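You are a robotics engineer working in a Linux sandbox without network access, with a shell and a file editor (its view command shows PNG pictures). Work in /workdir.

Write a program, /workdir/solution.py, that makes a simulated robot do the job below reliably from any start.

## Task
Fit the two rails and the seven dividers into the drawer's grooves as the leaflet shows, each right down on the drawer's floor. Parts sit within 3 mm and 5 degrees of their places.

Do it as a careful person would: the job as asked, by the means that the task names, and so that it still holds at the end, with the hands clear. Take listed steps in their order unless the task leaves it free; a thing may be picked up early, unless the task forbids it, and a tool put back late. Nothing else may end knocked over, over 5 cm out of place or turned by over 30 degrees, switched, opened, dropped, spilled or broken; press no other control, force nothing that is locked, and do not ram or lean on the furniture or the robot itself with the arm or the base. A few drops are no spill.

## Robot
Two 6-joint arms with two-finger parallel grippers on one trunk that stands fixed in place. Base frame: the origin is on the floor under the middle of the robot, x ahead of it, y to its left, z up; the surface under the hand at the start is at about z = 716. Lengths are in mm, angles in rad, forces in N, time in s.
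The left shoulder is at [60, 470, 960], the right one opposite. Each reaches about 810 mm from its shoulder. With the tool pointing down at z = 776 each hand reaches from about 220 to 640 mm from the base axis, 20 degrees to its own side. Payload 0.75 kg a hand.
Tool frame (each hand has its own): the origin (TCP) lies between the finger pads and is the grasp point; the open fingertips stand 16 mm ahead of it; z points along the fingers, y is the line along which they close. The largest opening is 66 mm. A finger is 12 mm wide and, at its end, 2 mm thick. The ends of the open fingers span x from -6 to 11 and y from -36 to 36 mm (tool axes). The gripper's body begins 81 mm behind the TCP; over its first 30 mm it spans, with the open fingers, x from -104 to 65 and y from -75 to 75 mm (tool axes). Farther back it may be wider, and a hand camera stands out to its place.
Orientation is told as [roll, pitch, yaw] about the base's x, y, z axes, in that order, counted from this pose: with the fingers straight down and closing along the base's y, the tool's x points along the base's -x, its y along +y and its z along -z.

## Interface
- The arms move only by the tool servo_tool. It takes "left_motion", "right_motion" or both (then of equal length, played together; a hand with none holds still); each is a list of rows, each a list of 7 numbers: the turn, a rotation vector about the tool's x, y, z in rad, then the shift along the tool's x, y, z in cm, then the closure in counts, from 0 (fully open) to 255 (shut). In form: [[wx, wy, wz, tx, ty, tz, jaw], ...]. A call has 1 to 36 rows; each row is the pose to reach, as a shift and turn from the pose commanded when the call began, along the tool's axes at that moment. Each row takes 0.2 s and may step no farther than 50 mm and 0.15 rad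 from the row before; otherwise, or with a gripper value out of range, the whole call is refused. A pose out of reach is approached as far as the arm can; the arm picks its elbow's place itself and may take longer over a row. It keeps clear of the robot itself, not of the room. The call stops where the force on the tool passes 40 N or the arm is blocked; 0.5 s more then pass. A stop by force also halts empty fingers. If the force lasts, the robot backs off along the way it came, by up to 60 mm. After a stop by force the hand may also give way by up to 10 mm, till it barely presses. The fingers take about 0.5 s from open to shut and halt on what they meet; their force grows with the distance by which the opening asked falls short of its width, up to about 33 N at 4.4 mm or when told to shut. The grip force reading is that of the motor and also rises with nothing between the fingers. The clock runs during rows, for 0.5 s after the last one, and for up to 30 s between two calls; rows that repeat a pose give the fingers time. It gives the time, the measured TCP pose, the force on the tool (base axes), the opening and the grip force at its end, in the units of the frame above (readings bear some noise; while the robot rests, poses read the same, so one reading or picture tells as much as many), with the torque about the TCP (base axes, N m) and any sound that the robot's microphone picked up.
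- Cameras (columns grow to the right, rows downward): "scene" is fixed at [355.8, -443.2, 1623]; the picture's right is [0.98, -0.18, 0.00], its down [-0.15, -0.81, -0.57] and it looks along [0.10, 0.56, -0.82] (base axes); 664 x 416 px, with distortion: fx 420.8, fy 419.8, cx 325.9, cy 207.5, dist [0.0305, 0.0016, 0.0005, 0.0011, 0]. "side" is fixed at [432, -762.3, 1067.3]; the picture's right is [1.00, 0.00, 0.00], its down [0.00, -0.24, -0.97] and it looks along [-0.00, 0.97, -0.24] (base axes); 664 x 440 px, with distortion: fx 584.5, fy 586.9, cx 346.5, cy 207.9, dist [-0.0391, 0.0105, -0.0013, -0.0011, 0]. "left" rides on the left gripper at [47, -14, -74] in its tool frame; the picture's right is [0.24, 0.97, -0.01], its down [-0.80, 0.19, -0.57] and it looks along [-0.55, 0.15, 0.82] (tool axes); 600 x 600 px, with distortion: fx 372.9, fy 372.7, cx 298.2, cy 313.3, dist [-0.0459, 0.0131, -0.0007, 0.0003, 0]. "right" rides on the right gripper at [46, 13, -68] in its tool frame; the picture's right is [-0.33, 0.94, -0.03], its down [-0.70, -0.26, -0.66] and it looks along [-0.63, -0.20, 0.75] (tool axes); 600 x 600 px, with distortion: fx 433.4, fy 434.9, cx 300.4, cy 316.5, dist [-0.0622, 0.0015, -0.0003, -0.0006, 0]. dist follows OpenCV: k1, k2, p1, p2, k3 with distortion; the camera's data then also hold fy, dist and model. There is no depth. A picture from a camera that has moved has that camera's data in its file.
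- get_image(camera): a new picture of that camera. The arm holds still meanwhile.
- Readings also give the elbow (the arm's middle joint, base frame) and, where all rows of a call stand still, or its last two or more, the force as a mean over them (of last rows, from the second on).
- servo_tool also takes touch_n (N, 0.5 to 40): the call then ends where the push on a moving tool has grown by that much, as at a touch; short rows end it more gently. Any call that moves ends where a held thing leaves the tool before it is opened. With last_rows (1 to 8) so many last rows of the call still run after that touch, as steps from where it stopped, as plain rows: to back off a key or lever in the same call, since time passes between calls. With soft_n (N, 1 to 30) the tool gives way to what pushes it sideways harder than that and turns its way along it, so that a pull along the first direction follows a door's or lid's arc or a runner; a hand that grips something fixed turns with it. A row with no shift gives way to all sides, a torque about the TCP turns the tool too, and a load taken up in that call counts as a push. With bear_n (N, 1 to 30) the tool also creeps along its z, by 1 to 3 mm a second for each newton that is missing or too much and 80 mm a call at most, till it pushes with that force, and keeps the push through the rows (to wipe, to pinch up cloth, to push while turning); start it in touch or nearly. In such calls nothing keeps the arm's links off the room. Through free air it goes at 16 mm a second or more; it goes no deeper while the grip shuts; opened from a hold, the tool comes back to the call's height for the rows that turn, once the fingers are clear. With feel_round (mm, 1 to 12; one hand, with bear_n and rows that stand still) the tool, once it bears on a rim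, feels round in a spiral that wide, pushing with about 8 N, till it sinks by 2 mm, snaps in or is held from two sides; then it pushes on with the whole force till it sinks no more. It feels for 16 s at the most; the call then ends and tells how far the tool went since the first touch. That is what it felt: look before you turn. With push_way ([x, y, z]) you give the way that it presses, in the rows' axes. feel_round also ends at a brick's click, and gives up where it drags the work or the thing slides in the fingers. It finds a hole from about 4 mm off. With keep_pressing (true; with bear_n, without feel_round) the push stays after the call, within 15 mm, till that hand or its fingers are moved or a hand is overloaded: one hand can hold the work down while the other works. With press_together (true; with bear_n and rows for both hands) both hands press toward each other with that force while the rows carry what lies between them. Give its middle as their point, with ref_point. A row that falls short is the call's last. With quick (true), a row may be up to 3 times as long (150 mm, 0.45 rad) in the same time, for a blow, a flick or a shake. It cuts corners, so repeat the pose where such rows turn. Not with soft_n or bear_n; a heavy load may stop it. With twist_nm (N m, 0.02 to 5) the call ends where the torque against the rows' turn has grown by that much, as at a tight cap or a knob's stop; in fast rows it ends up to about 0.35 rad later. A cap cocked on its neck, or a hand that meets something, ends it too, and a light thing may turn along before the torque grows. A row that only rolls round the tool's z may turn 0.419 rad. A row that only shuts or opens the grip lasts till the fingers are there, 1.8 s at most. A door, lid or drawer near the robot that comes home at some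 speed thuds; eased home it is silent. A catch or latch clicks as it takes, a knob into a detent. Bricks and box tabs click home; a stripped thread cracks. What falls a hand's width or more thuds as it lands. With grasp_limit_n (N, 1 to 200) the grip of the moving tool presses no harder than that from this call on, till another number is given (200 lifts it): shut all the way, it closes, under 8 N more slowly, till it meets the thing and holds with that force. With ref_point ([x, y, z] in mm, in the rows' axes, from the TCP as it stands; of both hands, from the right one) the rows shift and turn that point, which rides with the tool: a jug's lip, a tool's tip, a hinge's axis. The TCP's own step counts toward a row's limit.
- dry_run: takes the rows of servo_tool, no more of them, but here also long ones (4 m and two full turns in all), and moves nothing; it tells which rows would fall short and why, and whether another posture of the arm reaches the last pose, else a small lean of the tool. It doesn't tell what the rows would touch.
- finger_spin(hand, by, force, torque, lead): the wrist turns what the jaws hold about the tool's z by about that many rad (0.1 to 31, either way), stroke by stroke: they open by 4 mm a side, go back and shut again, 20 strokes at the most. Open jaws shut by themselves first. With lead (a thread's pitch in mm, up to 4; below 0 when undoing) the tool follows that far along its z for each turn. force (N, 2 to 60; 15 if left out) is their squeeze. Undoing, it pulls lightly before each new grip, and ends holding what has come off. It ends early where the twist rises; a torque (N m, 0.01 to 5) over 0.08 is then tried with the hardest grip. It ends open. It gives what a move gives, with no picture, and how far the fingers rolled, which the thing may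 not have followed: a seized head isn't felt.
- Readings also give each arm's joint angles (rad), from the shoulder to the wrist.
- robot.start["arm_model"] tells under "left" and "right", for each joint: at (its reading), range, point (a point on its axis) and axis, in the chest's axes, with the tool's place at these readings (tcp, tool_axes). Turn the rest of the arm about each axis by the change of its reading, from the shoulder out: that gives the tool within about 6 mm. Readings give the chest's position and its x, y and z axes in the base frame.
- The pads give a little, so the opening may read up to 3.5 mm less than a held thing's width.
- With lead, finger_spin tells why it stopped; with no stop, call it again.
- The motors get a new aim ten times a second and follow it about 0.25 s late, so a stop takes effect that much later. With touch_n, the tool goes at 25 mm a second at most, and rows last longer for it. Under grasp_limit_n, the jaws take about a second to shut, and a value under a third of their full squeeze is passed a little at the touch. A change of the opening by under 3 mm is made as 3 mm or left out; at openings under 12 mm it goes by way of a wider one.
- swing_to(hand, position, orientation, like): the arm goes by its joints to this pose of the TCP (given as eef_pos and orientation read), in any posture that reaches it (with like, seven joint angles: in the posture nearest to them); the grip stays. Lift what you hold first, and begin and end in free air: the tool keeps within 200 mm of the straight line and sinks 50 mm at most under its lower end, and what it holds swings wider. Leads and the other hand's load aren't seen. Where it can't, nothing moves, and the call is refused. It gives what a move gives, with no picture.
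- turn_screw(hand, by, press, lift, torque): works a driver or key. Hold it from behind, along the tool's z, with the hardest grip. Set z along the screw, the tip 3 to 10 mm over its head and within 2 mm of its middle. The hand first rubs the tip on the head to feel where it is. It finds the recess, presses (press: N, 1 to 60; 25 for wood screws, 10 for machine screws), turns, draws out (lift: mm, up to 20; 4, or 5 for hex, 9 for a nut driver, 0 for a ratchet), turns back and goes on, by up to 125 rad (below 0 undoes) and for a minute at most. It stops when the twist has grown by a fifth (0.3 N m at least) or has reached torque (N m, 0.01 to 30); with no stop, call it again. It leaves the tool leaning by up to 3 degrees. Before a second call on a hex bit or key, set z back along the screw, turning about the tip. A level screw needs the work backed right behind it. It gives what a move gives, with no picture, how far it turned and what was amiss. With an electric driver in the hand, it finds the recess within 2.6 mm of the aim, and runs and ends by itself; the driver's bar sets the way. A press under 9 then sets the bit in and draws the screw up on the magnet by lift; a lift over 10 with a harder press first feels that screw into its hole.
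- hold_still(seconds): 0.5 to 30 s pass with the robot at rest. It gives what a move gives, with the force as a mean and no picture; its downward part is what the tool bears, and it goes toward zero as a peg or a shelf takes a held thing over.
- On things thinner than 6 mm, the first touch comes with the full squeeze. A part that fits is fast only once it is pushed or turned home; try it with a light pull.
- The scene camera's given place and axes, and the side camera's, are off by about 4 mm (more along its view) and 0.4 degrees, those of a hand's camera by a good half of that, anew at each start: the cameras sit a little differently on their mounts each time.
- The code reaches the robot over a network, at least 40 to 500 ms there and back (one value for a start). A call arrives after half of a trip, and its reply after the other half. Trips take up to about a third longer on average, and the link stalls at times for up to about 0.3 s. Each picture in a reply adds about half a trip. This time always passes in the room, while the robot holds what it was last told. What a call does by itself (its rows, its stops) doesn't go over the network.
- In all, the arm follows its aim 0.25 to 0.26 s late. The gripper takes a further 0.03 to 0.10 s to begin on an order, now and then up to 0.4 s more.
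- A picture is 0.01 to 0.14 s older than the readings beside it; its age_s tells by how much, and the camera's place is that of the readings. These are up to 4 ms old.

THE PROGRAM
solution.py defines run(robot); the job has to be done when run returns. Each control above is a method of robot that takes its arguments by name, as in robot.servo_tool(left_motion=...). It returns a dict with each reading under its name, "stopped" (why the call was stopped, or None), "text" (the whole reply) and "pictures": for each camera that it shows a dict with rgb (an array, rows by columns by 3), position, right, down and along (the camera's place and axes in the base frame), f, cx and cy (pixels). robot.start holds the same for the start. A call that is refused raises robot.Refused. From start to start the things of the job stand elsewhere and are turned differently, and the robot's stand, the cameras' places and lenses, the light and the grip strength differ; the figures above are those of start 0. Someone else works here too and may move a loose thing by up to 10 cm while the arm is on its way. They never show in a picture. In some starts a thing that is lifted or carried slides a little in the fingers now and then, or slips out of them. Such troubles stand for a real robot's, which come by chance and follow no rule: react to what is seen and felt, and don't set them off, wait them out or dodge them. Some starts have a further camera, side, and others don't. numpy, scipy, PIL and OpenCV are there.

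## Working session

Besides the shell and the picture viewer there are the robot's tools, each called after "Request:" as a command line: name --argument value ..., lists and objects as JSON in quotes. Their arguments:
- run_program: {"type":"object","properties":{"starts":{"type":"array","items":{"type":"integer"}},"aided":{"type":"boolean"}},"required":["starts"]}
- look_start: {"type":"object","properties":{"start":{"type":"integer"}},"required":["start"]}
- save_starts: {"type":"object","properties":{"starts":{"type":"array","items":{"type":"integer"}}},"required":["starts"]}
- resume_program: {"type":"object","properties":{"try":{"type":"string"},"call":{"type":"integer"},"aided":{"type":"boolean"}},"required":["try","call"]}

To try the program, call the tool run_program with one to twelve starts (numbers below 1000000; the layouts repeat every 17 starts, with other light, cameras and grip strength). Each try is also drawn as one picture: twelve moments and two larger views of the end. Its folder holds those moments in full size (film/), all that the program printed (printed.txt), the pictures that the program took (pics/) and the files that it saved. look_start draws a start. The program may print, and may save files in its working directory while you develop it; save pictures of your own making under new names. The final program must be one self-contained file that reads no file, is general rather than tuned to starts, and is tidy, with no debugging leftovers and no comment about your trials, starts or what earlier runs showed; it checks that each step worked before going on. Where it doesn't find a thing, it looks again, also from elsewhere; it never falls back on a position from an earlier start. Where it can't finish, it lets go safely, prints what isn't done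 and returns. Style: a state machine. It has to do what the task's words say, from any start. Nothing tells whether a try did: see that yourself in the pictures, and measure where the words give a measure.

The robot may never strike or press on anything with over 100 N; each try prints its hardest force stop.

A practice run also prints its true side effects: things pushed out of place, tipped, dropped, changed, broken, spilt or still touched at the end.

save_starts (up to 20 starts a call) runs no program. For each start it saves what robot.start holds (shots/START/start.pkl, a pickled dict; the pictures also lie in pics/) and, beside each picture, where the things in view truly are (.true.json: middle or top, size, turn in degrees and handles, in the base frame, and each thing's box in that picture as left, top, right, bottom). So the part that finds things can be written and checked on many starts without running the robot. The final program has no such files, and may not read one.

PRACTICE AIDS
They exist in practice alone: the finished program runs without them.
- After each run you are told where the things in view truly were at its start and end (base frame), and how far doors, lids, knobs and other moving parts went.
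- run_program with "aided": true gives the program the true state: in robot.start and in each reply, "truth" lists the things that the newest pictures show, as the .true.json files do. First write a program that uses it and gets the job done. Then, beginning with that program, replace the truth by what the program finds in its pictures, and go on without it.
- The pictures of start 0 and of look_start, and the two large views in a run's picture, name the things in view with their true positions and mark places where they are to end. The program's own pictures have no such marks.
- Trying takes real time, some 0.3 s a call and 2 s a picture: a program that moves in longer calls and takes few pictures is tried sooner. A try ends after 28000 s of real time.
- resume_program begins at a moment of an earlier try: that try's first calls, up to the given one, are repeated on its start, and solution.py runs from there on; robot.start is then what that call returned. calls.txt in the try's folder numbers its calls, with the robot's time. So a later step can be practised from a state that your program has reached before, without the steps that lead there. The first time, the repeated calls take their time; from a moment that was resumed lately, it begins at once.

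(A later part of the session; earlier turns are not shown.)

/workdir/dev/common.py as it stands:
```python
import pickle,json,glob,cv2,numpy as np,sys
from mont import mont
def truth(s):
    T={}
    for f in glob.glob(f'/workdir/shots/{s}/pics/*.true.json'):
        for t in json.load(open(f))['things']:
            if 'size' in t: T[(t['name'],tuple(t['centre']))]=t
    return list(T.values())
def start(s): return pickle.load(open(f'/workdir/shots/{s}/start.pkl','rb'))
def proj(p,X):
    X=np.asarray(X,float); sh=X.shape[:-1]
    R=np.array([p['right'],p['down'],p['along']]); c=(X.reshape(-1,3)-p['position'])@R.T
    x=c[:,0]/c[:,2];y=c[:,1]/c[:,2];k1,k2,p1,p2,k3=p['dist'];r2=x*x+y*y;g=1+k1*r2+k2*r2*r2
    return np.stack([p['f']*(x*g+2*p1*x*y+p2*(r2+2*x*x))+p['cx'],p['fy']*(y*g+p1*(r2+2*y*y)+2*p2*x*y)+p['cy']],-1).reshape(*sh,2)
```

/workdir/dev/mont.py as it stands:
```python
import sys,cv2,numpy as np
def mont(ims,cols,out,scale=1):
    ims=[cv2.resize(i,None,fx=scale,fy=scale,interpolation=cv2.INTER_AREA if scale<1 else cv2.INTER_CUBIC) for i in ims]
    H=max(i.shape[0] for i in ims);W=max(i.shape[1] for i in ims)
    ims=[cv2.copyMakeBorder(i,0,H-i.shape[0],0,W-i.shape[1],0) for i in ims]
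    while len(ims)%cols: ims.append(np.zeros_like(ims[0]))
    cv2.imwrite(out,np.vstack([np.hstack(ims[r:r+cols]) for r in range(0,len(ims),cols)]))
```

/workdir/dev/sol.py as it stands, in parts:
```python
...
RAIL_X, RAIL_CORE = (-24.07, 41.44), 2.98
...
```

Request:
run_program --starts '[425,426,427,428,429,430,431,432,433,434,435,436]' --aided false

```text
start 425: the program ran to its end; ended at 1098 s after 511 calls; force stops 0; side effects: none; picture: runs/026_start425/film.png
truly, at the start (base frame, mm): grooved rail middle [419.0, 415.0, 754.0], turned -167.0 degrees; grooved rail middle [403.0, 485.0, 754.0], turned -167.0 degrees; long divider middle [452.0, -91.0, 754.0], turned 103.0 degrees; long divider middle [453.0, -127.0, 754.0], turned 113.0 degrees; short divider middle [598.0, -57.0, 754.0], turned 103.0 degrees; short divider middle [610.0, -109.0, 754.0], turned 103.0 degrees; short divider middle [627.0, -183.0, 754.0], turned 110.0 degrees; medium divider middle [476.0, -194.0, 754.0], turned 103.0 degrees; medium divider middle [479.0, -224.0, 754.0], turned 112.0 degrees; cutlery drawer middle [474.0, 179.0, 778.0], turned -77.0 degrees; drawer job board middle [479.0, 157.0, 729.0], turned -77.0 degrees; work light switch middle [344.0, -579.0, 1062.0], turned to 25.0 degrees (shut -25.0, open 25.0); drawer leaflet middle [743.0, 218.0, 918.0], turned -77.0 degrees
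truly, at the end (base frame, mm): grooved rail middle [519.0, 166.0, 764.0], turned -77.0 degrees; grooved rail middle [455.0, 152.0, 764.0], turned 103.0 degrees; long divider middle [427.0, 46.0, 764.0], turned 103.0 degrees; long divider middle [394.0, 187.0, 764.0], turned -77.0 degrees; short divider middle [508.0, 65.0, 764.0], turned 103.0 degrees; short divider middle [487.0, 159.0, 764.0], turned -77.0 degrees; short divider middle [465.0, 253.0, 764.0], turned -77.0 degrees; medium divider middle [571.0, 129.0, 764.0], turned -77.0 degrees; medium divider middle [550.0, 223.0, 764.0], turned -77.0 degrees; work light switch middle [344.0, -579.0, 1062.0], turned to 25.0 degrees (shut -25.0, open 25.0); cutlery drawer middle [474.0, 179.0, 778.0], turned -77.0 degrees; work light middle [355.0, -561.0, 884.0], turned -31.0 degrees; drawer job board middle [479.0, 157.0, 729.0], turned -77.0 degrees
truly, parts that move: work light switch turns from -25 (shut) to 25 (open) degrees: 25 at the start, 25 to 25 on the way, 25 at the end
All parts are fitted.

start 426: the program ran to its end; ended at 1240 s after 522 calls; force stops 0; side effects: none; picture: runs/026_start426/film.png
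truly, at the start (base frame, mm): grooved rail middle [396.0, 365.0, 752.0], turned 27.0 degrees; grooved rail middle [376.0, 443.0, 752.0], turned -172.0 degrees; long divider middle [376.0, -128.0, 752.0], turned 98.0 degrees; long divider middle [383.0, -180.0, 752.0], turned 98.0 degrees; short divider middle [522.0, -108.0, 752.0], turned 98.0 degrees; short divider middle [513.0, -145.0, 752.0], turned 97.0 degrees; short divider middle [533.0, -193.0, 752.0], turned 91.0 degrees; medium divider middle [388.0, -208.0, 752.0], turned 88.0 degrees; medium divider middle [398.0, -284.0, 752.0], turned 98.0 degrees; cutlery drawer middle [420.0, 136.0, 776.0], turned -82.0 degrees; drawer job board middle [423.0, 113.0, 727.0], turned -82.0 degrees
truly, at the end (base frame, mm): grooved rail middle [463.0, 119.0, 762.0], turned -82.0 degrees; grooved rail middle [399.0, 110.0, 762.0], turned 98.0 degrees; long divider middle [342.0, 150.0, 762.0], turned -82.0 degrees; long divider middle [362.0, 9.0, 762.0], turned -82.0 degrees; short divider middle [444.0, 20.0, 762.0], turned 98.0 degrees; short divider middle [431.0, 115.0, 762.0], turned -82.0 degrees; short divider middle [418.0, 209.0, 762.0], turned -82.0 degrees; medium divider middle [498.0, 172.0, 762.0], turned -82.0 degrees; medium divider middle [512.0, 78.0, 762.0], turned -82.0 degrees; work light switch middle [225.0, -608.0, 1061.0], turned to 25.0 degrees (shut -25.0, open 25.0); cutlery drawer middle [420.0, 135.0, 776.0], turned -82.0 degrees; drawer job board middle [423.0, 113.0, 727.0], turned -82.0 degrees; work light middle [237.0, -591.0, 883.0], turned -36.0 degrees; work light battery middle [158.0, -705.0, 1029.0], turned -36.0 degrees
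truly, parts that move: work light switch turns from -25 (shut) to 25 (open) degrees: 25 at the start, 25 to 25 on the way, 25 at the end; work light battery release button slides from 0 (shut) to 3 (open) mm: -0 at the start, -0 to -0 on the way, -0 at the end
All parts are fitted.

start 427: the program ran to its end; ended at 974 s after 458 calls; force stops 0; side effects: none; picture: runs/026_start427/film.png
truly, at the start (base frame, mm): grooved rail middle [425.0, 308.0, 764.0], turned 178.0 degrees; grooved rail middle [411.0, 388.0, 764.0], turned 158.0 degrees; long divider middle [328.0, -171.0, 764.0], turned 88.0 degrees; long divider middle [326.0, -222.0, 764.0], turned 88.0 degrees; short divider middle [472.0, -176.0, 764.0], turned -92.0 degrees; short divider middle [470.0, -227.0, 764.0], turned 88.0 degrees; short divider middle [477.0, -293.0, 764.0], turned 88.0 degrees; medium divider middle [324.0, -273.0, 764.0], turned 88.0 degrees; medium divider middle [307.0, -307.0, 764.0], turned 99.0 degrees; cutlery drawer middle [416.0, 75.0, 788.0], turned -92.0 degrees; drawer job board middle [415.0, 53.0, 740.0], turned -92.0 degrees; drawer leaflet middle [687.0, 43.0, 930.0], turned -92.0 degrees; drawer leaflet riser middle [688.0, 43.0, 762.0], turned -92.0 degrees
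truly, at the end (base frame, mm): grooved rail middle [455.0, 51.0, 774.0], turned -92.0 degrees; grooved rail middle [392.0, 54.0, 774.0], turned 88.0 degrees; long divider middle [345.0, 102.0, 774.0], turned -92.0 degrees; long divider middle [339.0, -37.0, 774.0], turned 88.0 degrees; short divider middle [427.0, 145.0, 774.0], turned 87.0 degrees; short divider middle [423.0, 52.0, 774.0], turned 87.0 degrees; short divider middle [420.0, -40.0, 774.0], turned 86.0 degrees; medium divider middle [494.0, 3.0, 774.0], turned -92.0 degrees; medium divider middle [498.0, 95.0, 774.0], turned -92.0 degrees; cutlery drawer middle [416.0, 74.0, 788.0], turned -92.0 degrees; drawer job board middle [415.0, 53.0, 740.0], turned -92.0 degrees; work light middle [107.0, -607.0, 896.0], turned -46.0 degrees
truly, parts that move: work light switch turns from -25 (shut) to 25 (open) degrees: 25 at the start, 25 to 25 on the way, 25 at the end
All parts are fitted.

start 428: the program ran to its end; ended at 1004 s after 474 calls; force stops 0; side effects: none; picture: runs/026_start428/film.png
truly, at the start (base frame, mm): grooved rail middle [539.0, 223.0, 759.0], turned -180.0 degrees; grooved rail middle [591.0, 294.0, 759.0], turned -1.0 degrees; long divider middle [359.0, -238.0, 759.0], turned 76.0 degrees; long divider middle [346.0, -306.0, 759.0], turned 75.0 degrees; short divider middle [503.0, -273.0, 759.0], turned 76.0 degrees; short divider middle [491.0, -325.0, 759.0], turned 76.0 degrees; short divider middle [478.0, -376.0, 759.0], turned 76.0 degrees; medium divider middle [334.0, -341.0, 759.0], turned 76.0 degrees; medium divider middle [321.0, -392.0, 759.0], turned 76.0 degrees; cutlery drawer middle [499.0, -7.0, 783.0], turned -104.0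 degrees; drawer job board middle [493.0, -29.0, 734.0], turned -104.0 degrees; drawer leaflet middle [757.0, -93.0, 924.0], turned -104.0 degrees
truly, at the end (base frame, mm): grooved rail middle [533.0, -39.0, 769.0], turned 76.0 degrees; grooved rail middle [469.0, -24.0, 769.0], turned -104.0 degrees; long divider middle [431.0, 35.0, 769.0], turned 76.0 degrees; long divider middle [397.0, -105.0, 769.0], turned 76.0 degrees; short divider middle [524.0, 62.0, 769.0], turned -104.0 degrees; short divider middle [479.0, -125.0, 769.0], turned 76.0 degrees; short divider middle [501.0, -31.0, 769.0], turned -104.0 degrees; medium divider middle [585.0, -2.0, 769.0], turned -103.0 degrees; medium divider middle [563.0, -96.0, 769.0], turned -103.0 degrees
truly, parts that move: work light switch turns from -25 (shut) to 25 (open) degrees: 25 at the start, 25 to 25 on the way, 25 at the end
All parts are fitted.

start 429: the program ran to its end; ended at 1046 s after 479 calls; force stops 0; side effects: none; picture: runs/026_start429/film.png
truly, at the start (base frame, mm): grooved rail middle [472.0, 245.0, 766.0], turned 158.0 degrees; grooved rail middle [495.0, 306.0, 766.0], turned 172.0 degrees; long divider middle [325.0, -265.0, 766.0], turned 82.0 degrees; long divider middle [323.0, -297.0, 766.0], turned 82.0 degrees; short divider middle [478.0, -266.0, 766.0], turned 82.0 degrees; short divider middle [470.0, -318.0, 766.0], turned 82.0 degrees; short divider middle [462.0, -370.0, 766.0], turned 82.0 degrees; medium divider middle [316.0, -349.0, 766.0], turned 82.0 degrees; medium divider middle [315.0, -384.0, 766.0], turned 86.0 degrees; cutlery drawer middle [449.0, -3.0, 790.0], turned -98.0 degrees; drawer job board middle [446.0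, -25.0, 741.0], turned -98.0 degrees; drawer leaflet middle [714.0, -65.0, 931.0], turned -98.0 degrees; work light switch middle [51.0, -660.0, 1075.0], turned to 25.0 degrees (shut -25.0, open 25.0); drawer leaflet riser middle [716.0, -65.0, 763.0], turned -98.0 degrees
truly, at the end (base frame, mm): grooved rail middle [486.0, -32.0, 776.0], turned 82.0 degrees; grooved rail middle [422.0, -21.0, 776.0], turned -98.0 degrees; long divider middle [379.0, 33.0, 776.0], turned -99.0 degrees; long divider middle [358.0, -108.0, 776.0], turned 81.0 degrees; short divider middle [468.0, 68.0, 776.0], turned -99.0 degrees; short divider middle [440.0, -121.0, 776.0], turned 81.0 degrees; short divider middle [454.0, -26.0, 776.0], turned -99.0 degrees; medium divider middle [535.0, 10.0, 776.0], turned -98.0 degrees; medium divider middle [521.0, -85.0, 776.0], turned -98.0 degrees; work light switch middle [51.0, -660.0, 1075.0], turned to 25.0 degrees (shut -25.0, open 25.0); cutlery drawer middle [449.0, -3.0, 790.0], turned -98.0 degrees; drawer job board middle [446.0, -25.0, 741.0], turned -98.0 degrees
truly, parts that move: work light switch turns from -25 (shut) to 25 (open) degrees: 25 at the start, 25 to 25 on the way, 25 at the end
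All parts are fitted.

start 430: the program ran to its end; ended at 1029 s after 460 calls; force stops 0; side effects: none; picture: runs/026_start430/film.png
truly, at the start (base frame, mm): grooved rail middle [499.0, 299.0, 759.0], turned -19.0 degrees; grooved rail middle [517.0, 362.0, 759.0], turned 176.0 degrees; long divider middle [398.0, -246.0, 759.0], turned 76.0 degrees; long divider middle [388.0, -278.0, 759.0], turned 86.0 degrees; short divider middle [545.0, -234.0, 759.0], turned 86.0 degrees; short divider middle [542.0, -289.0, 759.0], turned 86.0 degrees; short divider middle [534.0, -364.0, 759.0], turned 74.0 degrees; medium divider middle [384.0, -333.0, 759.0], turned 86.0 degrees; medium divider middle [366.0, -405.0, 759.0], turned 85.0 degrees; work light switch middle [148.0, -650.0, 1066.0], turned to 25.0 degrees (shut -25.0, open 25.0); cutlery drawer middle [494.0, 37.0, 784.0], turned -94.0 degrees; drawer job board middle [493.0, 14.0, 733.0], turned -94.0 degrees
truly, at the end (base frame, mm): grooved rail middle [468.0, 16.0, 769.0], turned 86.0 degrees; grooved rail middle [535.0, 11.0, 769.0], turned -94.0 degrees; long divider middle [419.0, 69.0, 769.0], turned 86.0 degrees; long divider middle [408.0, -80.0, 769.0], turned 86.0 degrees; short divider middle [502.0, 13.0, 769.0], turned 86.0 degrees; short divider middle [508.0, 113.0, 769.0], turned -94.0 degrees; short divider middle [495.0, -86.0, 769.0], turned 86.0 degrees; medium divider middle [583.0, 57.0, 769.0], turned -94.0 degrees; medium divider middle [576.0, -42.0, 769.0], turned 86.0 degrees; work light switch middle [148.0, -650.0, 1066.0], turned to 25.0 degrees (shut -25.0, open 25.0); cutlery drawer middle [494.0, 37.0, 784.0], turned -94.0 degrees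; work light middle [164.0, -636.0, 888.0], turned -48.0 degrees
truly, parts that move: work light switch turns from -25 (shut) to 25 (open) degrees: 25 at the start, 25 to 25 on the way, 25 at the end
All parts are fitted.

start 431: the program ran to its end; ended at 1163 s after 496 calls; force stops 0; side effects: none; picture: runs/026_start431/film.png
truly, at the start (base frame, mm): grooved rail middle [437.0, 321.0, 758.0], turned -174.0 degrees; grooved rail middle [436.0, 400.0, 758.0], turned 169.0 degrees; long divider middle [410.0, -165.0, 758.0], turned 96.0 degrees; long divider middle [409.0, -191.0, 758.0], turned 90.0 degrees; short divider middle [566.0, -148.0, 758.0], turned 97.0 degrees; short divider middle [547.0, -182.0, 758.0], turned 89.0 degrees; short divider middle [553.0, -232.0, 758.0], turned 91.0 degrees; medium divider middle [421.0, -266.0, 758.0], turned 96.0 degrees; medium divider middle [431.0, -331.0, 758.0], turned 96.0 degrees; cutlery drawer middle [462.0, 90.0, 781.0], turned -84.0 degrees; drawer job board middle [464.0, 69.0, 734.0], turned -84.0 degrees; drawer leaflet middle [736.0, 101.0, 924.0], turned -85.0 degrees
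truly, at the end (base frame, mm): grooved rail middle [441.0, 66.0, 767.0], turned 96.0 degrees; grooved rail middle [503.0, 73.0, 767.0], turned -84.0 degrees; long divider middle [387.0, 107.0, 767.0], turned -84.0 degrees; long divider middle [402.0, -31.0, 767.0], turned 96.0 degrees; short divider middle [482.0, -22.0, 767.0], turned 97.0 degrees; short divider middle [472.0, 70.0, 767.0], turned -83.0 degrees; short divider middle [462.0, 161.0, 767.0], turned -83.0 degrees; medium divider middle [538.0, 123.0, 767.0], turned -84.0 degrees; medium divider middle [548.0, 32.0, 767.0], turned -84.0 degrees; cutlery drawer middle [461.0, 90.0, 781.0], turned -84.0 degrees; work light middle [254.0, -629.0, 890.0], turned -38.0 degrees; drawer job board middle [464.0, 69.0, 734.0], turned -84.0 degrees
truly, parts that move: work light switch turns from -25 (shut) to 25 (open) degrees: 25 at the start, 25 to 25 on the way, 25 at the end; work light battery release button slides from 0 (shut) to 3 (open) mm: -0 at the start, -0 to -0 on the way, -0 at the end
All parts are fitted.

start 432: the program ran to its end; ended at 960 s after 447 calls; force stops 0; side effects: none; picture: runs/026_start432/film.png
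truly, at the start (base frame, mm): grooved rail middle [518.0, 206.0, 768.0], turned 166.0 degrees; grooved rail middle [526.0, 278.0, 768.0], turned 155.0 degrees; long divider middle [299.0, -273.0, 768.0], turned 62.0 degrees; long divider middle [308.0, -308.0, 768.0], turned 76.0 degrees; short divider middle [462.0, -313.0, 768.0], turned 79.0 degrees; short divider middle [452.0, -343.0, 768.0], turned 76.0 degrees; short divider middle [445.0, -380.0, 768.0], turned 75.0 degrees; medium divider middle [306.0, -340.0, 768.0], turned 69.0 degrees; medium divider middle [279.0, -382.0, 768.0], turned 88.0 degrees; cutlery drawer middle [461.0, -27.0, 792.0], turned -104.0 degrees; drawer job board middle [455.0, -49.0, 743.0], turned -104.0 degrees; drawer leaflet middle [719.0, -114.0, 932.0], turned -104.0 degrees; drawer leaflet riser middle [720.0, -114.0, 765.0], turned -104.0 degrees
truly, at the end (base frame, mm): grooved rail middle [431.0, -44.0, 778.0], turned 76.0 degrees; grooved rail middle [494.0, -59.0, 778.0], turned 76.0 degrees; long divider middle [394.0, 15.0, 778.0], turned 76.0 degrees; long divider middle [360.0, -124.0, 778.0], turned 76.0 degrees; short divider middle [440.0, -144.0, 778.0], turned 76.0 degrees; short divider middle [463.0, -51.0, 778.0], turned -104.0 degrees; short divider middle [486.0, 41.0, 778.0], turned -104.0 degrees; medium divider middle [546.0, -23.0, 778.0], turned -103.0 degrees; medium divider middle [524.0, -115.0, 778.0], turned -104.0 degrees; drawer job board middle [455.0, -49.0, 743.0], turned -104.0 degrees; cutlery drawer middle [460.0, -27.0, 792.0], turned -104.0 degrees
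All parts are fitted.

start 433: the program ran to its end; ended at 1029 s after 463 calls; force stops 0; side effects: none; picture: runs/026_start433/film.png
truly, at the start (base frame, mm): grooved rail middle [347.0, 306.0, 759.0], turned -169.0 degrees; grooved rail middle [344.0, 381.0, 759.0], turned -150.0 degrees; long divider middle [363.0, -200.0, 759.0], turned 101.0 degrees; long divider middle [369.0, -229.0, 759.0], turned 88.0 degrees; short divider middle [509.0, -172.0, 759.0], turned 101.0 degrees; short divider middle [513.0, -245.0, 759.0], turned 102.0 degrees; short divider middle [538.0, -292.0, 759.0], turned 109.0 degrees; medium divider middle [383.0, -304.0, 759.0], turned 101.0 degrees; medium divider middle [398.0, -371.0, 759.0], turned 99.0 degrees; cutlery drawer middle [394.0, 68.0, 783.0], turned -79.0 degrees; drawer job board middle [398.0, 46.0, 734.0], turned -79.0 degrees; drawer leaflet middle [665.0, 99.0, 923.0], turned -79.0 degrees; drawer leaflet riser middle [666.0, 99.0, 755.0], turned -79.0 degrees
truly, at the end (base frame, mm): grooved rail middle [438.0, 54.0, 768.0], turned 101.0 degrees; grooved rail middle [374.0, 41.0, 768.0], turned 101.0 degrees; long divider middle [343.0, -63.0, 768.0], turned 101.0 degrees; long divider middle [315.0, 79.0, 768.0], turned -79.0 degrees; short divider middle [406.0, 48.0, 768.0], turned 101.0 degrees; short divider middle [425.0, -47.0, 768.0], turned 101.0 degrees; short divider middle [388.0, 142.0, 768.0], turned -79.0 degrees; medium divider middle [471.0, 109.0, 768.0], turned 101.0 degrees; medium divider middle [489.0, 15.0, 768.0], turned -79.0 degrees; cutlery drawer middle [394.0, 68.0, 783.0], turned -79.0 degrees; drawer job board middle [398.0, 46.0,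 734.0], turned -79.0 degrees; work light middle [249.0, -667.0, 889.0], turned -33.0 degrees
truly, parts that move: work light switch turns from -25 (shut) to 25 (open) degrees: 25 at the start, 25 to 25 on the way, 25 at the end
All parts are fitted.

start 434: the program ran to its end; ended at 1008 s after 446 calls; force stops 0; side effects: none; picture: runs/026_start434/film.png
truly, at the start (base frame, mm): grooved rail middle [351.0, 292.0, 754.0], turned -176.0 degrees; grooved rail middle [341.0, 369.0, 754.0], turned 169.0 degrees; long divider middle [305.0, -195.0, 754.0], turned 94.0 degrees; long divider middle [308.0, -246.0, 754.0], turned 94.0 degrees; short divider middle [448.0, -186.0, 754.0], turned 94.0 degrees; short divider middle [452.0, -236.0, 754.0], turned 94.0 degrees; short divider middle [447.0, -266.0, 754.0], turned 111.0 degrees; medium divider middle [311.0, -297.0, 754.0], turned 94.0 degrees; medium divider middle [315.0, -348.0, 754.0], turned 94.0 degrees; cutlery drawer middle [367.0, 59.0, 777.0], turned -86.0 degrees; drawer job board middle [368.0, 37.0, 730.0], turned -86.0 degrees; drawer leaflet middle [640.0, 81.0, 920.0], turned -86.0 degrees; drawer leaflet riser middle [642.0, 81.0, 752.0], turned -86.0 degrees
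truly, at the end (base frame, mm): grooved rail middle [408.0, 40.0, 763.0], turned 94.0 degrees; grooved rail middle [345.0, 35.0, 763.0], turned 94.0 degrees; long divider middle [292.0, 78.0, 763.0], turned -86.0 degrees; long divider middle [302.0, -61.0, 763.0], turned 94.0 degrees; short divider middle [370.0, 130.0, 763.0], turned 94.0 degrees; short divider middle [383.0, -55.0, 763.0], turned 94.0 degrees; short divider middle [376.0, 37.0, 763.0], turned 94.0 degrees; medium divider middle [446.0, 88.0, 763.0], turned 93.0 degrees; medium divider middle [452.0, -4.0, 763.0], turned -87.0 degrees; cutlery drawer middle [367.0, 58.0, 777.0], turned -86.0 degrees; work light switch middle [117.0, -668.0, 1064.0], turned to 25.0 degrees (shut -25.0, open 25.0); drawer job board middle [368.0, 37.0, 730.0], turned -86.0 degrees; drawer leaflet middle [640.0, 81.0, 920.0], turned -86.0 degrees
truly, parts that move: work light switch turns from -25 (shut) to 25 (open) degrees: 25 at the start, 25 to 25 on the way, 25 at the end
All parts are fitted.

start 435: the program ran to its end; ended at 1121 s after 521 calls; force stops 0; side effects: none; picture: runs/026_start435/film.png
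truly, at the start (base frame, mm): grooved rail middle [611.0, 228.0, 763.0], turned -1.0 degrees; grooved rail middle [620.0, 303.0, 763.0], turned 166.0 degrees; long divider middle [398.0, -254.0, 763.0], turned 76.0 degrees; long divider middle [386.0, -307.0, 763.0], turned 76.0 degrees; short divider middle [549.0, -290.0, 763.0], turned 76.0 degrees; short divider middle [546.0, -322.0, 763.0], turned 76.0 degrees; short divider middle [539.0, -376.0, 763.0], turned 62.0 degrees; medium divider middle [373.0, -361.0, 763.0], turned 76.0 degrees; medium divider middle [360.0, -414.0, 763.0], turned 76.0 degrees; cutlery drawer middle [543.0, -14.0, 788.0], turned -104.0 degrees; drawer job board middle [538.0, -36.0, 737.0], turned -104.0 degrees
truly, at the end (base frame, mm): grooved rail middle [513.0, -31.0, 773.0], turned -104.0 degrees; grooved rail middle [579.0, -47.0, 773.0], turned 76.0 degrees; long divider middle [474.0, 30.0, 773.0], turned -104.0 degrees; long divider middle [439.0, -115.0, 773.0], turned 76.0 degrees; short divider middle [546.0, -39.0, 773.0], turned 76.0 degrees; short divider middle [522.0, -136.0, 773.0], turned 77.0 degrees; short divider middle [570.0, 58.0, 773.0], turned -104.0 degrees; medium divider middle [633.0, -8.0, 773.0], turned -103.0 degrees; medium divider middle [610.0, -106.0, 773.0], turned -103.0 degrees; work light switch middle [88.0, -634.0, 1070.0], turned to 25.0 degrees (shut -25.0, open 25.0); work light middle [105.0, -623.0, 892.0], turned -58.0 degrees
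truly, parts that move: work light switch turns from -25 (shut) to 25 (open) degrees: 25 at the start, 25 to 25 on the way, 25 at the end
All parts are fitted.

start 436: the program ran to its end; ended at 1432 s after 563 calls; force stops 0; side effects: none; picture: runs/026_start436/film.png
truly, at the start (base frame, mm): grooved rail middle [389.0, 438.0, 762.0], turned -168.0 degrees; grooved rail middle [373.0, 510.0, 762.0], turned -168.0 degrees; long divider middle [416.0, -84.0, 762.0], turned 102.0 degrees; long divider middle [428.0, -138.0, 762.0], turned 102.0 degrees; short divider middle [567.0, -52.0, 762.0], turned 102.0 degrees; short divider middle [574.0, -129.0, 762.0], turned 118.0 degrees; short divider middle [590.0, -158.0, 762.0], turned 102.0 degrees; medium divider middle [449.0, -167.0, 762.0], turned 113.0 degrees; medium divider middle [465.0, -223.0, 762.0], turned 89.0 degrees; cutlery drawer middle [442.0, 194.0, 787.0], turned -78.0 degrees; drawer job board middle [447.0, 171.0, 736.0], turned -78.0 degrees; drawer leaflet middle [713.0, 229.0, 925.0], turned -78.0 degrees; drawer leaflet riser middle [714.0, 229.0, 757.0], turned -78.0 degrees
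truly, at the end (base frame, mm): grooved rail middle [489.0, 180.0, 772.0], turned 102.0 degrees; grooved rail middle [423.0, 166.0, 772.0], turned 102.0 degrees; long divider middle [361.0, 203.0, 772.0], turned -78.0 degrees; long divider middle [393.0, 58.0, 772.0], turned 102.0 degrees; short divider middle [477.0, 76.0, 772.0], turned 102.0 degrees; short divider middle [456.0, 173.0, 772.0], turned -78.0 degrees; short divider middle [435.0, 270.0, 772.0], turned -78.0 degrees; medium divider middle [521.0, 238.0, 772.0], turned -78.0 degrees; medium divider middle [542.0, 141.0, 772.0], turned 102.0 degrees; cutlery drawer middle [442.0, 194.0, 787.0], turned -78.0 degrees; work light battery release button middle [186.0, -642.0, 1037.0], slid to -0.0 (shut 0.0, open 3.0); work light battery middle [243.0, -665.0, 1037.0], turned -32.0 degrees; work light middle [313.0, -545.0, 891.0], turned -32.0 degrees; drawer job board middle [447.0, 171.0, 736.0], turned -78.0 degrees; drawer leaflet middle [713.0, 229.0, 925.0], turned -78.0 degrees
truly, parts that move: work light battery release button slides from 0 (shut) to 3 (open) mm: -0 at the start, -0 to -0 on the way, -0 at the end
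All parts are fitted.
```

Request:
run_program --starts '[437,438,439,440,441,452,455,456]' --aided false

```text
start 437: the program ran to its end; ended at 1129 s after 488 calls; force stops 0; side effects: none; picture: runs/027_start437/film.png
truly, at the start (base frame, mm): grooved rail middle [383.0, 396.0, 764.0], turned -169.0 degrees; grooved rail middle [370.0, 464.0, 764.0], turned -169.0 degrees; long divider middle [395.0, -91.0, 764.0], turned 101.0 degrees; long divider middle [405.0, -140.0, 764.0], turned 101.0 degrees; short divider middle [542.0, -80.0, 764.0], turned 94.0 degrees; short divider middle [552.0, -136.0, 764.0], turned 95.0 degrees; short divider middle [555.0, -164.0, 764.0], turned 101.0 degrees; medium divider middle [404.0, -169.0, 764.0], turned 112.0 degrees; medium divider middle [424.0, -240.0, 764.0], turned 101.0 degrees; cutlery drawer middle [426.0, 168.0, 787.0], turned -79.0 degrees; drawer job board middle [430.0, 146.0, 740.0], turned -79.0 degrees; drawer leaflet middle [691.0, 214.0, 930.0], turned -80.0 degrees; drawer leaflet riser middle [693.0, 214.0, 762.0], turned -80.0 degrees
truly, at the end (base frame, mm): grooved rail middle [469.0, 154.0, 774.0], turned 101.0 degrees; grooved rail middle [407.0, 142.0, 774.0], turned 101.0 degrees; long divider middle [351.0, 178.0, 774.0], turned -80.0 degrees; long divider middle [376.0, 42.0, 774.0], turned 101.0 degrees; short divider middle [421.0, 239.0, 774.0], turned -79.0 degrees; short divider middle [456.0, 57.0, 774.0], turned 101.0 degrees; short divider middle [438.0, 148.0, 774.0], turned -79.0 degrees; medium divider middle [500.0, 207.0, 774.0], turned -79.0 degrees; medium divider middle [517.0, 116.0, 774.0], turned -79.0 degrees; work light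 switch middle [266.0, -584.0, 1074.0], turned to 25.0 degrees (shut -25.0, open 25.0); cutlery drawer middle [426.0, 168.0, 787.0], turned -79.0 degrees; work light middle [277.0, -566.0, 896.0], turned -33.0 degrees; work light battery release button middle [148.0, -659.0, 1042.0], slid to -0.0 (shut 0.0, open 3.0); drawer job board middle [430.0, 146.0, 740.0], turned -79.0 degrees; work light battery middle [203.0, -683.0, 1042.0], turned -33.0 degrees; drawer leaflet middle [691.0, 214.0, 930.0], turned -80.0 degrees
truly, parts that move: work light switch turns from -25 (shut) to 25 (open) degrees: 25 at the start, 25 to 25 on the way, 25 at the end; work light battery release button slides from 0 (shut) to 3 (open) mm: -0 at the start, -0 to -0 on the way, -0 at the end
All parts are fitted.

start 438: the program ran to its end; ended at 1016 s after 461 calls; force stops 0; side effects: none; picture: runs/027_start438/film.png
truly, at the start (base frame, mm): grooved rail middle [350.0, 344.0, 764.0], turned 162.0 degrees; grooved rail middle [373.0, 410.0, 764.0], turned -20.0 degrees; long divider middle [254.0, -173.0, 764.0], turned 88.0 degrees; long divider middle [252.0, -227.0, 764.0], turned 88.0 degrees; short divider middle [398.0, -202.0, 764.0], turned 71.0 degrees; short divider middle [404.0, -232.0, 764.0], turned 88.0 degrees; short divider middle [397.0, -308.0, 764.0], turned 105.0 degrees; medium divider middle [248.0, -301.0, 764.0], turned 88.0 degrees; medium divider middle [248.0, -334.0, 764.0], turned 88.0 degrees; cutlery drawer middle [347.0, 87.0, 788.0], turned -92.0 degrees; drawer job board middle [346.0, 64.0, 738.0], turned -92.0 degrees; drawer leaflet middle [618.0, 54.0, 927.0], turned -92.0 degrees; drawer leaflet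 riser middle [619.0, 54.0, 760.0], turned -92.0 degrees
truly, at the end (base frame, mm): grooved rail middle [321.0, 64.0, 774.0], turned 88.0 degrees; grooved rail middle [388.0, 61.0, 774.0], turned -92.0 degrees; long divider middle [271.0, 115.0, 774.0], turned -92.0 degrees; long divider middle [266.0, -32.0, 774.0], turned 88.0 degrees; short divider middle [355.0, 63.0, 774.0], turned 88.0 degrees; short divider middle [351.0, -35.0, 774.0], turned 89.0 degrees; short divider middle [358.0, 161.0, 774.0], turned -92.0 degrees; medium divider middle [432.0, 109.0, 774.0], turned -92.0 degrees; medium divider middle [429.0, 11.0, 774.0], turned -92.0 degrees; cutlery drawer middle [347.0, 86.0, 788.0], turned -92.0 degrees; drawer job board middle [346.0, 64.0, 738.0], turned -92.0 degrees
truly, parts that move: work light switch turns from -25 (shut) to 25 (open) degrees: 25 at the start, 25 to 25 on the way, 25 at the end
All parts are fitted.

start 439: the program ran to its end; ended at 1171 s after 530 calls; force stops 0; side effects: none; picture: runs/027_start439/film.png
truly, at the start (base frame, mm): grooved rail middle [633.0, 227.0, 756.0], turned 167.0 degrees; grooved rail middle [650.0, 299.0, 756.0], turned 167.0 degrees; long divider middle [413.0, -268.0, 756.0], turned 82.0 degrees; long divider middle [419.0, -306.0, 756.0], turned 77.0 degrees; short divider middle [581.0, -289.0, 756.0], turned 77.0 degrees; short divider middle [567.0, -319.0, 756.0], turned 77.0 degrees; short divider middle [577.0, -375.0, 756.0], turned 87.0 degrees; medium divider middle [412.0, -342.0, 756.0], turned 71.0 degrees; medium divider middle [379.0, -390.0, 756.0], turned 81.0 degrees; cutlery drawer middle [575.0, -15.0, 780.0], turned -103.0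 degrees; drawer job board middle [570.0, -37.0, 730.0], turned -103.0 degrees; work light switch middle [121.0, -636.0, 1063.0], turned to 25.0 degrees (shut -25.0, open 25.0)
truly, at the end (base frame, mm): grooved rail middle [545.0, -32.0, 765.0], turned 77.0 degrees; grooved rail middle [610.0, -47.0, 765.0], turned 77.0 degrees; long divider middle [506.0, 28.0, 765.0], turned -104.0 degrees; long divider middle [471.0, -116.0, 765.0], turned -104.0 degrees; short divider middle [555.0, -136.0, 765.0], turned 77.0 degrees; short divider middle [578.0, -40.0, 765.0], turned 77.0 degrees; short divider middle [601.0, 56.0, 765.0], turned -103.0 degrees; medium divider middle [665.0, -10.0, 765.0], turned -103.0 degrees; medium divider middle [641.0, -105.0, 765.0], turned 76.0 degrees; work light switch middle [121.0, -636.0, 1063.0], turned to 25.0 degrees (shut -25.0, open 25.0); work light middle [139.0, -625.0, 885.0], turned -57.0 degrees; work light battery release button middle [-17.0, -657.0, 1031.0], slid to -0.0 (shut 0.0, open 3.0)
truly, parts that move: work light switch turns from -25 (shut) to 25 (open) degrees: 25 at the start, 25 to 25 on the way, 25 at the end; work light battery release button slides from 0 (shut) to 3 (open) mm: -0 at the start, -0 to -0 on the way, -0 at the end
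All parts are fitted.

start 440: the program ran to its end; ended at 958 s after 446 calls; force stops 0; side effects: none; picture: runs/027_start440/film.png
truly, at the start (base frame, mm): grooved rail middle [405.0, 279.0, 766.0], turned 173.0 degrees; grooved rail middle [415.0, 353.0, 766.0], turned 173.0 degrees; long divider middle [259.0, -223.0, 766.0], turned 83.0 degrees; long divider middle [239.0, -305.0, 766.0], turned 80.0 degrees; short divider middle [412.0, -242.0, 766.0], turned 83.0 degrees; short divider middle [405.0, -297.0, 766.0], turned 83.0 degrees; short divider middle [389.0, -373.0, 766.0], turned 77.0 degrees; medium divider middle [245.0, -332.0, 766.0], turned 83.0 degrees; medium divider middle [239.0, -386.0, 766.0], turned 83.0 degrees; cutlery drawer middle [375.0, 31.0, 791.0], turned -97.0 degrees; drawer job board middle [372.0, 8.0, 740.0], turned -97.0 degrees; drawer leaflet middle [642.0, -25.0, 929.0], turned -97.0 degrees; drawer leaflet riser middle [643.0, -25.0, 761.0], turned -97.0 degrees
truly, at the end (base frame, mm): grooved rail middle [414.0, 2.0, 776.0], turned -97.0 degrees; grooved rail middle [347.0, 10.0, 776.0], turned 83.0 degrees; long divider middle [301.0, 67.0, 776.0], turned -97.0 degrees; long divider middle [283.0, -81.0, 776.0], turned 83.0 degrees; short divider middle [393.0, 105.0, 776.0], turned -97.0 degrees; short divider middle [380.0, 7.0, 776.0], turned -97.0 degrees; short divider middle [369.0, -92.0, 776.0], turned 83.0 degrees; medium divider middle [464.0, 46.0, 776.0], turned -96.0 degrees; medium divider middle [452.0, -52.0, 776.0], turned -97.0 degrees; cutlery drawer middle [375.0, 31.0, 791.0], turned -97.0 degrees; work light switch middle [-7.0, -637.0, 1073.0], turned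 to 25.0 degrees (shut -25.0, open 25.0); drawer job board middle [372.0, 8.0, 740.0], turned -97.0 degrees
truly, parts that move: work light switch turns from -25 (shut) to 25 (open) degrees: 25 at the start, 25 to 25 on the way, 25 at the end
All parts are fitted.

start 441: the program ran to its end; ended at 876 s after 429 calls; force stops 0; side effects: none; picture: runs/027_start441/film.png
truly, at the start (base frame, mm): grooved rail middle [519.0, 179.0, 768.0], turned 159.0 degrees; grooved rail middle [516.0, 261.0, 768.0], turned 172.0 degrees; long divider middle [337.0, -287.0, 768.0], turned 83.0 degrees; long divider middle [339.0, -337.0, 768.0], turned 85.0 degrees; short divider middle [484.0, -307.0, 768.0], turned 80.0 degrees; short divider middle [493.0, -380.0, 768.0], turned 82.0 degrees; short divider middle [494.0, -418.0, 768.0], turned 78.0 degrees; medium divider middle [335.0, -411.0, 768.0], turned 82.0 degrees; medium divider middle [312.0, -484.0, 768.0], turned 91.0 degrees; cutlery drawer middle [470.0, -56.0, 792.0], turned -98.0 degrees; drawer job board middle [467.0, -79.0, 742.0], turned -98.0 degrees; work light switch middle [75.0, -716.0, 1075.0], turned to 25.0 degrees (shut -25.0, open 25.0)
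truly, at the end (base frame, mm): grooved rail middle [442.0, -76.0, 778.0], turned 82.0 degrees; grooved rail middle [508.0, -85.0, 778.0], turned 82.0 degrees; long divider middle [398.0, -20.0, 778.0], turned -99.0 degrees; long divider middle [377.0, -165.0, 778.0], turned 81.0 degrees; short divider middle [489.0, 16.0, 778.0], turned 82.0 degrees; short divider middle [461.0, -178.0, 778.0], turned 82.0 degrees; short divider middle [475.0, -81.0, 778.0], turned 82.0 degrees; medium divider middle [544.0, -139.0, 778.0], turned -98.0 degrees; medium divider middle [558.0, -43.0, 778.0], turned -98.0 degrees; drawer job board middle [467.0, -79.0, 742.0], turned -98.0 degrees; cutlery drawer middle [470.0, -56.0, 792.0], turned -98.0 degrees; work light switch middle [75.0, -716.0, 1075.0], turned to 25.0 degrees (shut -25.0, open 25.0)
truly, parts that move: work light switch turns from -25 (shut) to 25 (open) degrees: 25 at the start, 25 to 25 on the way, 25 at the end
All parts are fitted.

start 452: the program ran to its end; ended at 1194 s after 555 calls; force stops 0; side effects: none; picture: runs/027_start452/film.png
truly, at the start (base frame, mm): grooved rail middle [611.0, 228.0, 763.0], turned -1.0 degrees; grooved rail middle [620.0, 303.0, 763.0], turned 166.0 degrees; long divider middle [398.0, -254.0, 763.0], turned 76.0 degrees; long divider middle [386.0, -307.0, 763.0], turned 76.0 degrees; short divider middle [549.0, -290.0, 763.0], turned 76.0 degrees; short divider middle [546.0, -322.0, 763.0], turned 76.0 degrees; short divider middle [539.0, -376.0, 763.0], turned 62.0 degrees; medium divider middle [373.0, -361.0, 763.0], turned 76.0 degrees; medium divider middle [360.0, -414.0, 763.0], turned 76.0 degrees; cutlery drawer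 middle [543.0, -14.0, 788.0], turned -104.0 degrees; drawer job board middle [538.0, -36.0, 737.0], turned -104.0 degrees
truly, at the end (base frame, mm): grooved rail middle [513.0, -32.0, 773.0], turned -104.0 degrees; grooved rail middle [579.0, -47.0, 773.0], turned 76.0 degrees; long divider middle [474.0, 30.0, 773.0], turned -104.0 degrees; long divider middle [438.0, -116.0, 773.0], turned 76.0 degrees; short divider middle [546.0, -39.0, 773.0], turned 76.0 degrees; short divider middle [523.0, -136.0, 773.0], turned 76.0 degrees; short divider middle [570.0, 57.0, 773.0], turned -104.0 degrees; medium divider middle [634.0, -9.0, 773.0], turned -103.0 degrees; medium divider middle [610.0, -106.0, 773.0], turned -103.0 degrees; work light switch middle [88.0, -634.0, 1070.0], turned to 25.0 degrees (shut -25.0, open 25.0)
truly, parts that move: work light switch turns from -25 (shut) to 25 (open) degrees: 25 at the start, 25 to 25 on the way, 25 at the end
All parts are fitted.

start 455: the program ran to its end; ended at 1122 s after 484 calls; force stops 0; side effects: none; picture: runs/027_start455/film.png
truly, at the start (base frame, mm): grooved rail middle [350.0, 344.0, 764.0], turned 162.0 degrees; grooved rail middle [373.0, 410.0, 764.0], turned -20.0 degrees; long divider middle [254.0, -173.0, 764.0], turned 88.0 degrees; long divider middle [252.0, -227.0, 764.0], turned 88.0 degrees; short divider middle [398.0, -202.0, 764.0], turned 71.0 degrees; short divider middle [404.0, -232.0, 764.0], turned 88.0 degrees; short divider middle [397.0, -308.0, 764.0], turned 105.0 degrees; medium divider middle [248.0, -301.0, 764.0], turned 88.0 degrees; medium divider middle [248.0, -334.0, 764.0], turned 88.0 degrees; cutlery drawer middle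 [347.0, 87.0, 788.0], turned -92.0 degrees; drawer job board middle [346.0, 64.0, 738.0], turned -92.0 degrees; drawer leaflet middle [618.0, 54.0, 927.0], turned -92.0 degrees; drawer leaflet riser middle [619.0, 54.0, 760.0], turned -92.0 degrees
truly, at the end (base frame, mm): grooved rail middle [321.0, 64.0, 774.0], turned 88.0 degrees; grooved rail middle [388.0, 62.0, 774.0], turned -92.0 degrees; long divider middle [271.0, 115.0, 774.0], turned -92.0 degrees; long divider middle [266.0, -32.0, 774.0], turned 88.0 degrees; short divider middle [354.0, 63.0, 774.0], turned 88.0 degrees; short divider middle [351.0, -35.0, 774.0], turned 88.0 degrees; short divider middle [358.0, 160.0, 774.0], turned -92.0 degrees; medium divider middle [433.0, 109.0, 774.0], turned -92.0 degrees; medium divider middle [429.0, 12.0, 774.0], turned -92.0 degrees; cutlery drawer middle [347.0, 86.0, 788.0], turned -92.0 degrees; work light switch middle [23.0, -612.0, 1072.0], turned to 25.0 degrees (shut -25.0, open 25.0); drawer job board middle [346.0, 64.0, 738.0], turned -92.0 degrees
truly, parts that move: work light switch turns from -25 (shut) to 25 (open) degrees: 25 at the start, 25 to 25 on the way, 25 at the end
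All parts are fitted.

start 456: the program ran to its end; ended at 1421 s after 564 calls; force stops 0; side effects: none; picture: runs/027_start456/film.png
truly, at the start (base frame, mm): grooved rail middle [633.0, 227.0, 756.0], turned 167.0 degrees; grooved rail middle [650.0, 299.0, 756.0], turned 167.0 degrees; long divider middle [413.0, -268.0, 756.0], turned 82.0 degrees; long divider middle [419.0, -306.0, 756.0], turned 77.0 degrees; short divider middle [581.0, -289.0, 756.0], turned 77.0 degrees; short divider middle [567.0, -319.0, 756.0], turned 77.0 degrees; short divider middle [577.0, -375.0, 756.0], turned 87.0 degrees; medium divider middle [412.0, -342.0, 756.0], turned 71.0 degrees; medium divider middle [379.0, -390.0, 756.0], turned 81.0 degrees; cutlery drawer middle [575.0, -15.0, 780.0], turned -103.0 degrees; work light switch middle [121.0, -636.0, 1063.0], turned to 25.0 degrees (shut -25.0, open 25.0); drawer job board middle [570.0, -37.0, 730.0], turned -103.0 degrees
truly, at the end (base frame, mm): grooved rail middle [545.0, -32.0, 765.0], turned 77.0 degrees; grooved rail middle [610.0, -48.0, 765.0], turned 77.0 degrees; long divider middle [472.0, -116.0, 765.0], turned 76.0 degrees; long divider middle [506.0, 28.0, 765.0], turned -103.0 degrees; short divider middle [555.0, -136.0, 765.0], turned 77.0 degrees; short divider middle [578.0, -40.0, 765.0], turned 77.0 degrees; short divider middle [601.0, 56.0, 765.0], turned -103.0 degrees; medium divider middle [664.0, -9.0, 765.0], turned -103.0 degrees; medium divider middle [641.0, -106.0, 765.0], turned 77.0 degrees; work light switch middle [121.0, -636.0, 1063.0], turned to 25.0 degrees (shut -25.0, open 25.0); work light middle [139.0, -625.0, 885.0], turned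 -57.0 degrees; work light battery release button middle [-17.0, -657.0, 1031.0], slid to -0.0 (shut 0.0, open 3.0)
truly, parts that move: work light switch turns from -25 (shut) to 25 (open) degrees: 25 at the start, 25 to 25 on the way, 25 at the end; work light battery release button slides from 0 (shut) to 3 (open) mm: -0 at the start, -0 to -0 on the way, -0 at the end
All parts are fitted.
```

```bash
cd /workdir && cat > dev/endcheck.py <<'E'
from common import *
import sol
D={425:"764 519 166 -77 455 152 103 427 46 103 394 187 -77 508 65 103 487 159 -77 465 253 -77 571 129 -77 550 223 -77",
426:"762 463 119 -82 399 110 98 342 150 -82 362 9 -82 444 20 98 431 115 -82 418 209 -82 498 172 -82 512 78 -82",
427:"774 455 51 -92 392 54 88 345 102 -92 339 -37 88 427 145 87 423 52 87 420 -40 86 494 3 -92 498 95 -92",
428:"769 533 -39 76 469 -24 -104 431 35 76 397 -105 76 524 62 -104 479 -125 76 501 -31 -104 585 -2 -103 563 -96 -103",
429:"776 486 -32 82 422 -21 -98 379 33 -99 358 -108 81 468 68 -99 440 -121 81 454 -26 -99 535 10 -98 521 -85 -98",
430:"769 468 16 86 535 11 -94 419 69 86 408 -80 86 502 13 86 508 113 -94 495 -86 86 583 57 -94 576 -42 86",
431:"767 441 66 96 503 73 -84 387 107 -84 402 -31 96 482 -22 97 472 70 -83 462 161 -83 538 123 -84 548 32 -84",
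432:"778 431 -44 76 494 -59 76 394 15 76 360 -124 76 440 -144 76 463 -51 -104 486 41 -104 546 -23 -103 524 -115 -104",
433:"768 438 54 101 374 41 101 343 -63 101 315 79 -79 406 48 101 425 -47 101 388 142 -79 471 109 101 489 15 -79",
434:"763 408 40 94 345 35 94 292 78 -86 302 -61 94 370 130 94 383 -55 94 376 37 94 446 88 93 452 -4 -87",
435:"773 513 -31 -104 579 -47 76 474 30 -104 439 -115 76 546 -39 76 522 -136 77 570 58 -104 633 -8 -103 610 -106 -103",
436:"772 489 180 102 423 166 102 361 203 -78 393 58 102 477 76 102 456 173 -78 435 270 -78 521 238 -78 542 141 102",
437:"774 469 154 101 407 142 101 351 178 -80 376 42 101 421 239 -79 456 57 101 438 148 -79 500 207 -79 517 116 -79",
438:"774 321 64 88 388 61 -92 271 115 -92 266 -32 88 355 63 88 351 -35 89 358 161 -92 432 109 -92 429 11 -92",
439:"765 545 -32 77 610 -47 77 506 28 -104 471 -116 -104 555 -136 77 578 -40 77 601 56 -103 665 -10 -103 641 -105 76",
440:"776 414 2 -97 347 10 83 301 67 -97 283 -81 83 393 105 -97 380 7 -97 369 -92 83 464 46 -96 452 -52 -97",
441:"778 442 -76 82 508 -85 82 398 -20 -99 377 -165 81 489 16 82 461 -178 82 475 -81 82 544 -139 -98 558 -43 -98",
452:"773 513 -32 -104 579 -47 76 474 30 -104 438 -116 76 546 -39 76 523 -136 76 570 57 -104 634 -9 -103 610 -106 -103",
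455:"774 321 64 88 388 62 -92 271 115 -92 266 -32 88 354 63 88 351 -35 88 358 160 -92 433 109 -92 429 12 -92",
456:"765 545 -32 77 610 -48 77 472 -116 76 506 28 -103 555 -136 77 578 -40 77 601 56 -103 664 -9 -103 641 -106 77"}
for s,t in D.items():
    v=np.array(t.split(),float); z,P=v[0],v[1:].reshape(9,3); T=truth(s%17)
    g=lambda n:next(x for x in T if x['name']==n)
    rail=g('grooved rail'); k=max(rail['size'])/295.2; b=g('drawer job board'); c=np.array(b['centre'][:2],float)
    key=next(q for q in b if 'turn' in q or 'yaw' in q); yaw=np.radians(np.ravel(b[key])[-1]+90)
    R=np.array([[np.cos(yaw),-np.sin(yaw)],[np.sin(yaw),np.cos(yaw)]]); X=[-sol.HALF_WIDTH-sol.RAIL_CORE,*sol.RAIL_X,sol.HALF_WIDTH+sol.RAIL_CORE]
    kinds=[x[0] for x in sol.LEAFLET]; E=[];A=[];used=set()
    for kind,lane,gr in sol.LEAFLET:
        w=c+R@(k*np.array((sol.RAIL_X[lane],0) if kind=='rail' else ((X[lane]+X[lane+1])/2,sol.PITCH*(3-gr))))
        i=min((i for i in range(9) if kinds[i]==kind),key=lambda i:np.linalg.norm(P[i,:2]-w)); used.add(i)
        E.append(np.linalg.norm(P[i,:2]-w)); A.append(abs((P[i,2]-np.degrees(yaw))%180-90))
    print(s,len(used),'worst xy %.1f mm, turn %.1f deg, above floor %.1f mm'%(max(E),max(A),z-rail['centre'][2]-sol.FLOOR*k))
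E
./py dev/endcheck.py; cmp solution.py dev/final_026.py && cmp solution.py runs/027_start456/solution.py && echo "solution.py is the validated file"; cat runs/02[67]_start*/printed.txt | sort | uniq -c
```

```text
425 9 worst xy 1.1 mm, turn 0.0 deg, above floor 0.2 mm
426 9 worst xy 1.0 mm, turn 0.0 deg, above floor 0.3 mm
427 9 worst xy 1.7 mm, turn 2.0 deg, above floor 0.6 mm
428 9 worst xy 1.2 mm, turn 1.0 deg, above floor 0.2 mm
429 9 worst xy 1.5 mm, turn 1.0 deg, above floor 0.3 mm
430 9 worst xy 0.9 mm, turn 0.0 deg, above floor -0.1 mm
431 9 worst xy 1.7 mm, turn 1.0 deg, above floor -0.4 mm
432 9 worst xy 1.4 mm, turn 1.0 deg, above floor 0.3 mm
433 9 worst xy 0.7 mm, turn 0.0 deg, above floor -0.8 mm
434 9 worst xy 1.1 mm, turn 1.0 deg, above floor -0.4 mm
435 9 worst xy 1.5 mm, turn 1.0 deg, above floor -0.2 mm
436 9 worst xy 1.1 mm, turn 0.0 deg, above floor -0.1 mm
437 9 worst xy 1.0 mm, turn 1.0 deg, above floor 0.6 mm
438 9 worst xy 1.5 mm, turn 1.0 deg, above floor 0.0 mm
439 9 worst xy 1.8 mm, turn 1.0 deg, above floor -1.1 mm
440 9 worst xy 1.1 mm, turn 1.0 deg, above floor -0.1 mm
441 9 worst xy 1.2 mm, turn 1.0 deg, above floor 0.0 mm
452 9 worst xy 2.2 mm, turn 1.0 deg, above floor -0.2 mm
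455 9 worst xy 1.6 mm, turn 0.0 deg, above floor 0.0 mm
456 9 worst xy 2.3 mm, turn 1.0 deg, above floor -1.1 mm
solution.py is the validated file
     20 All parts are fitted.
```

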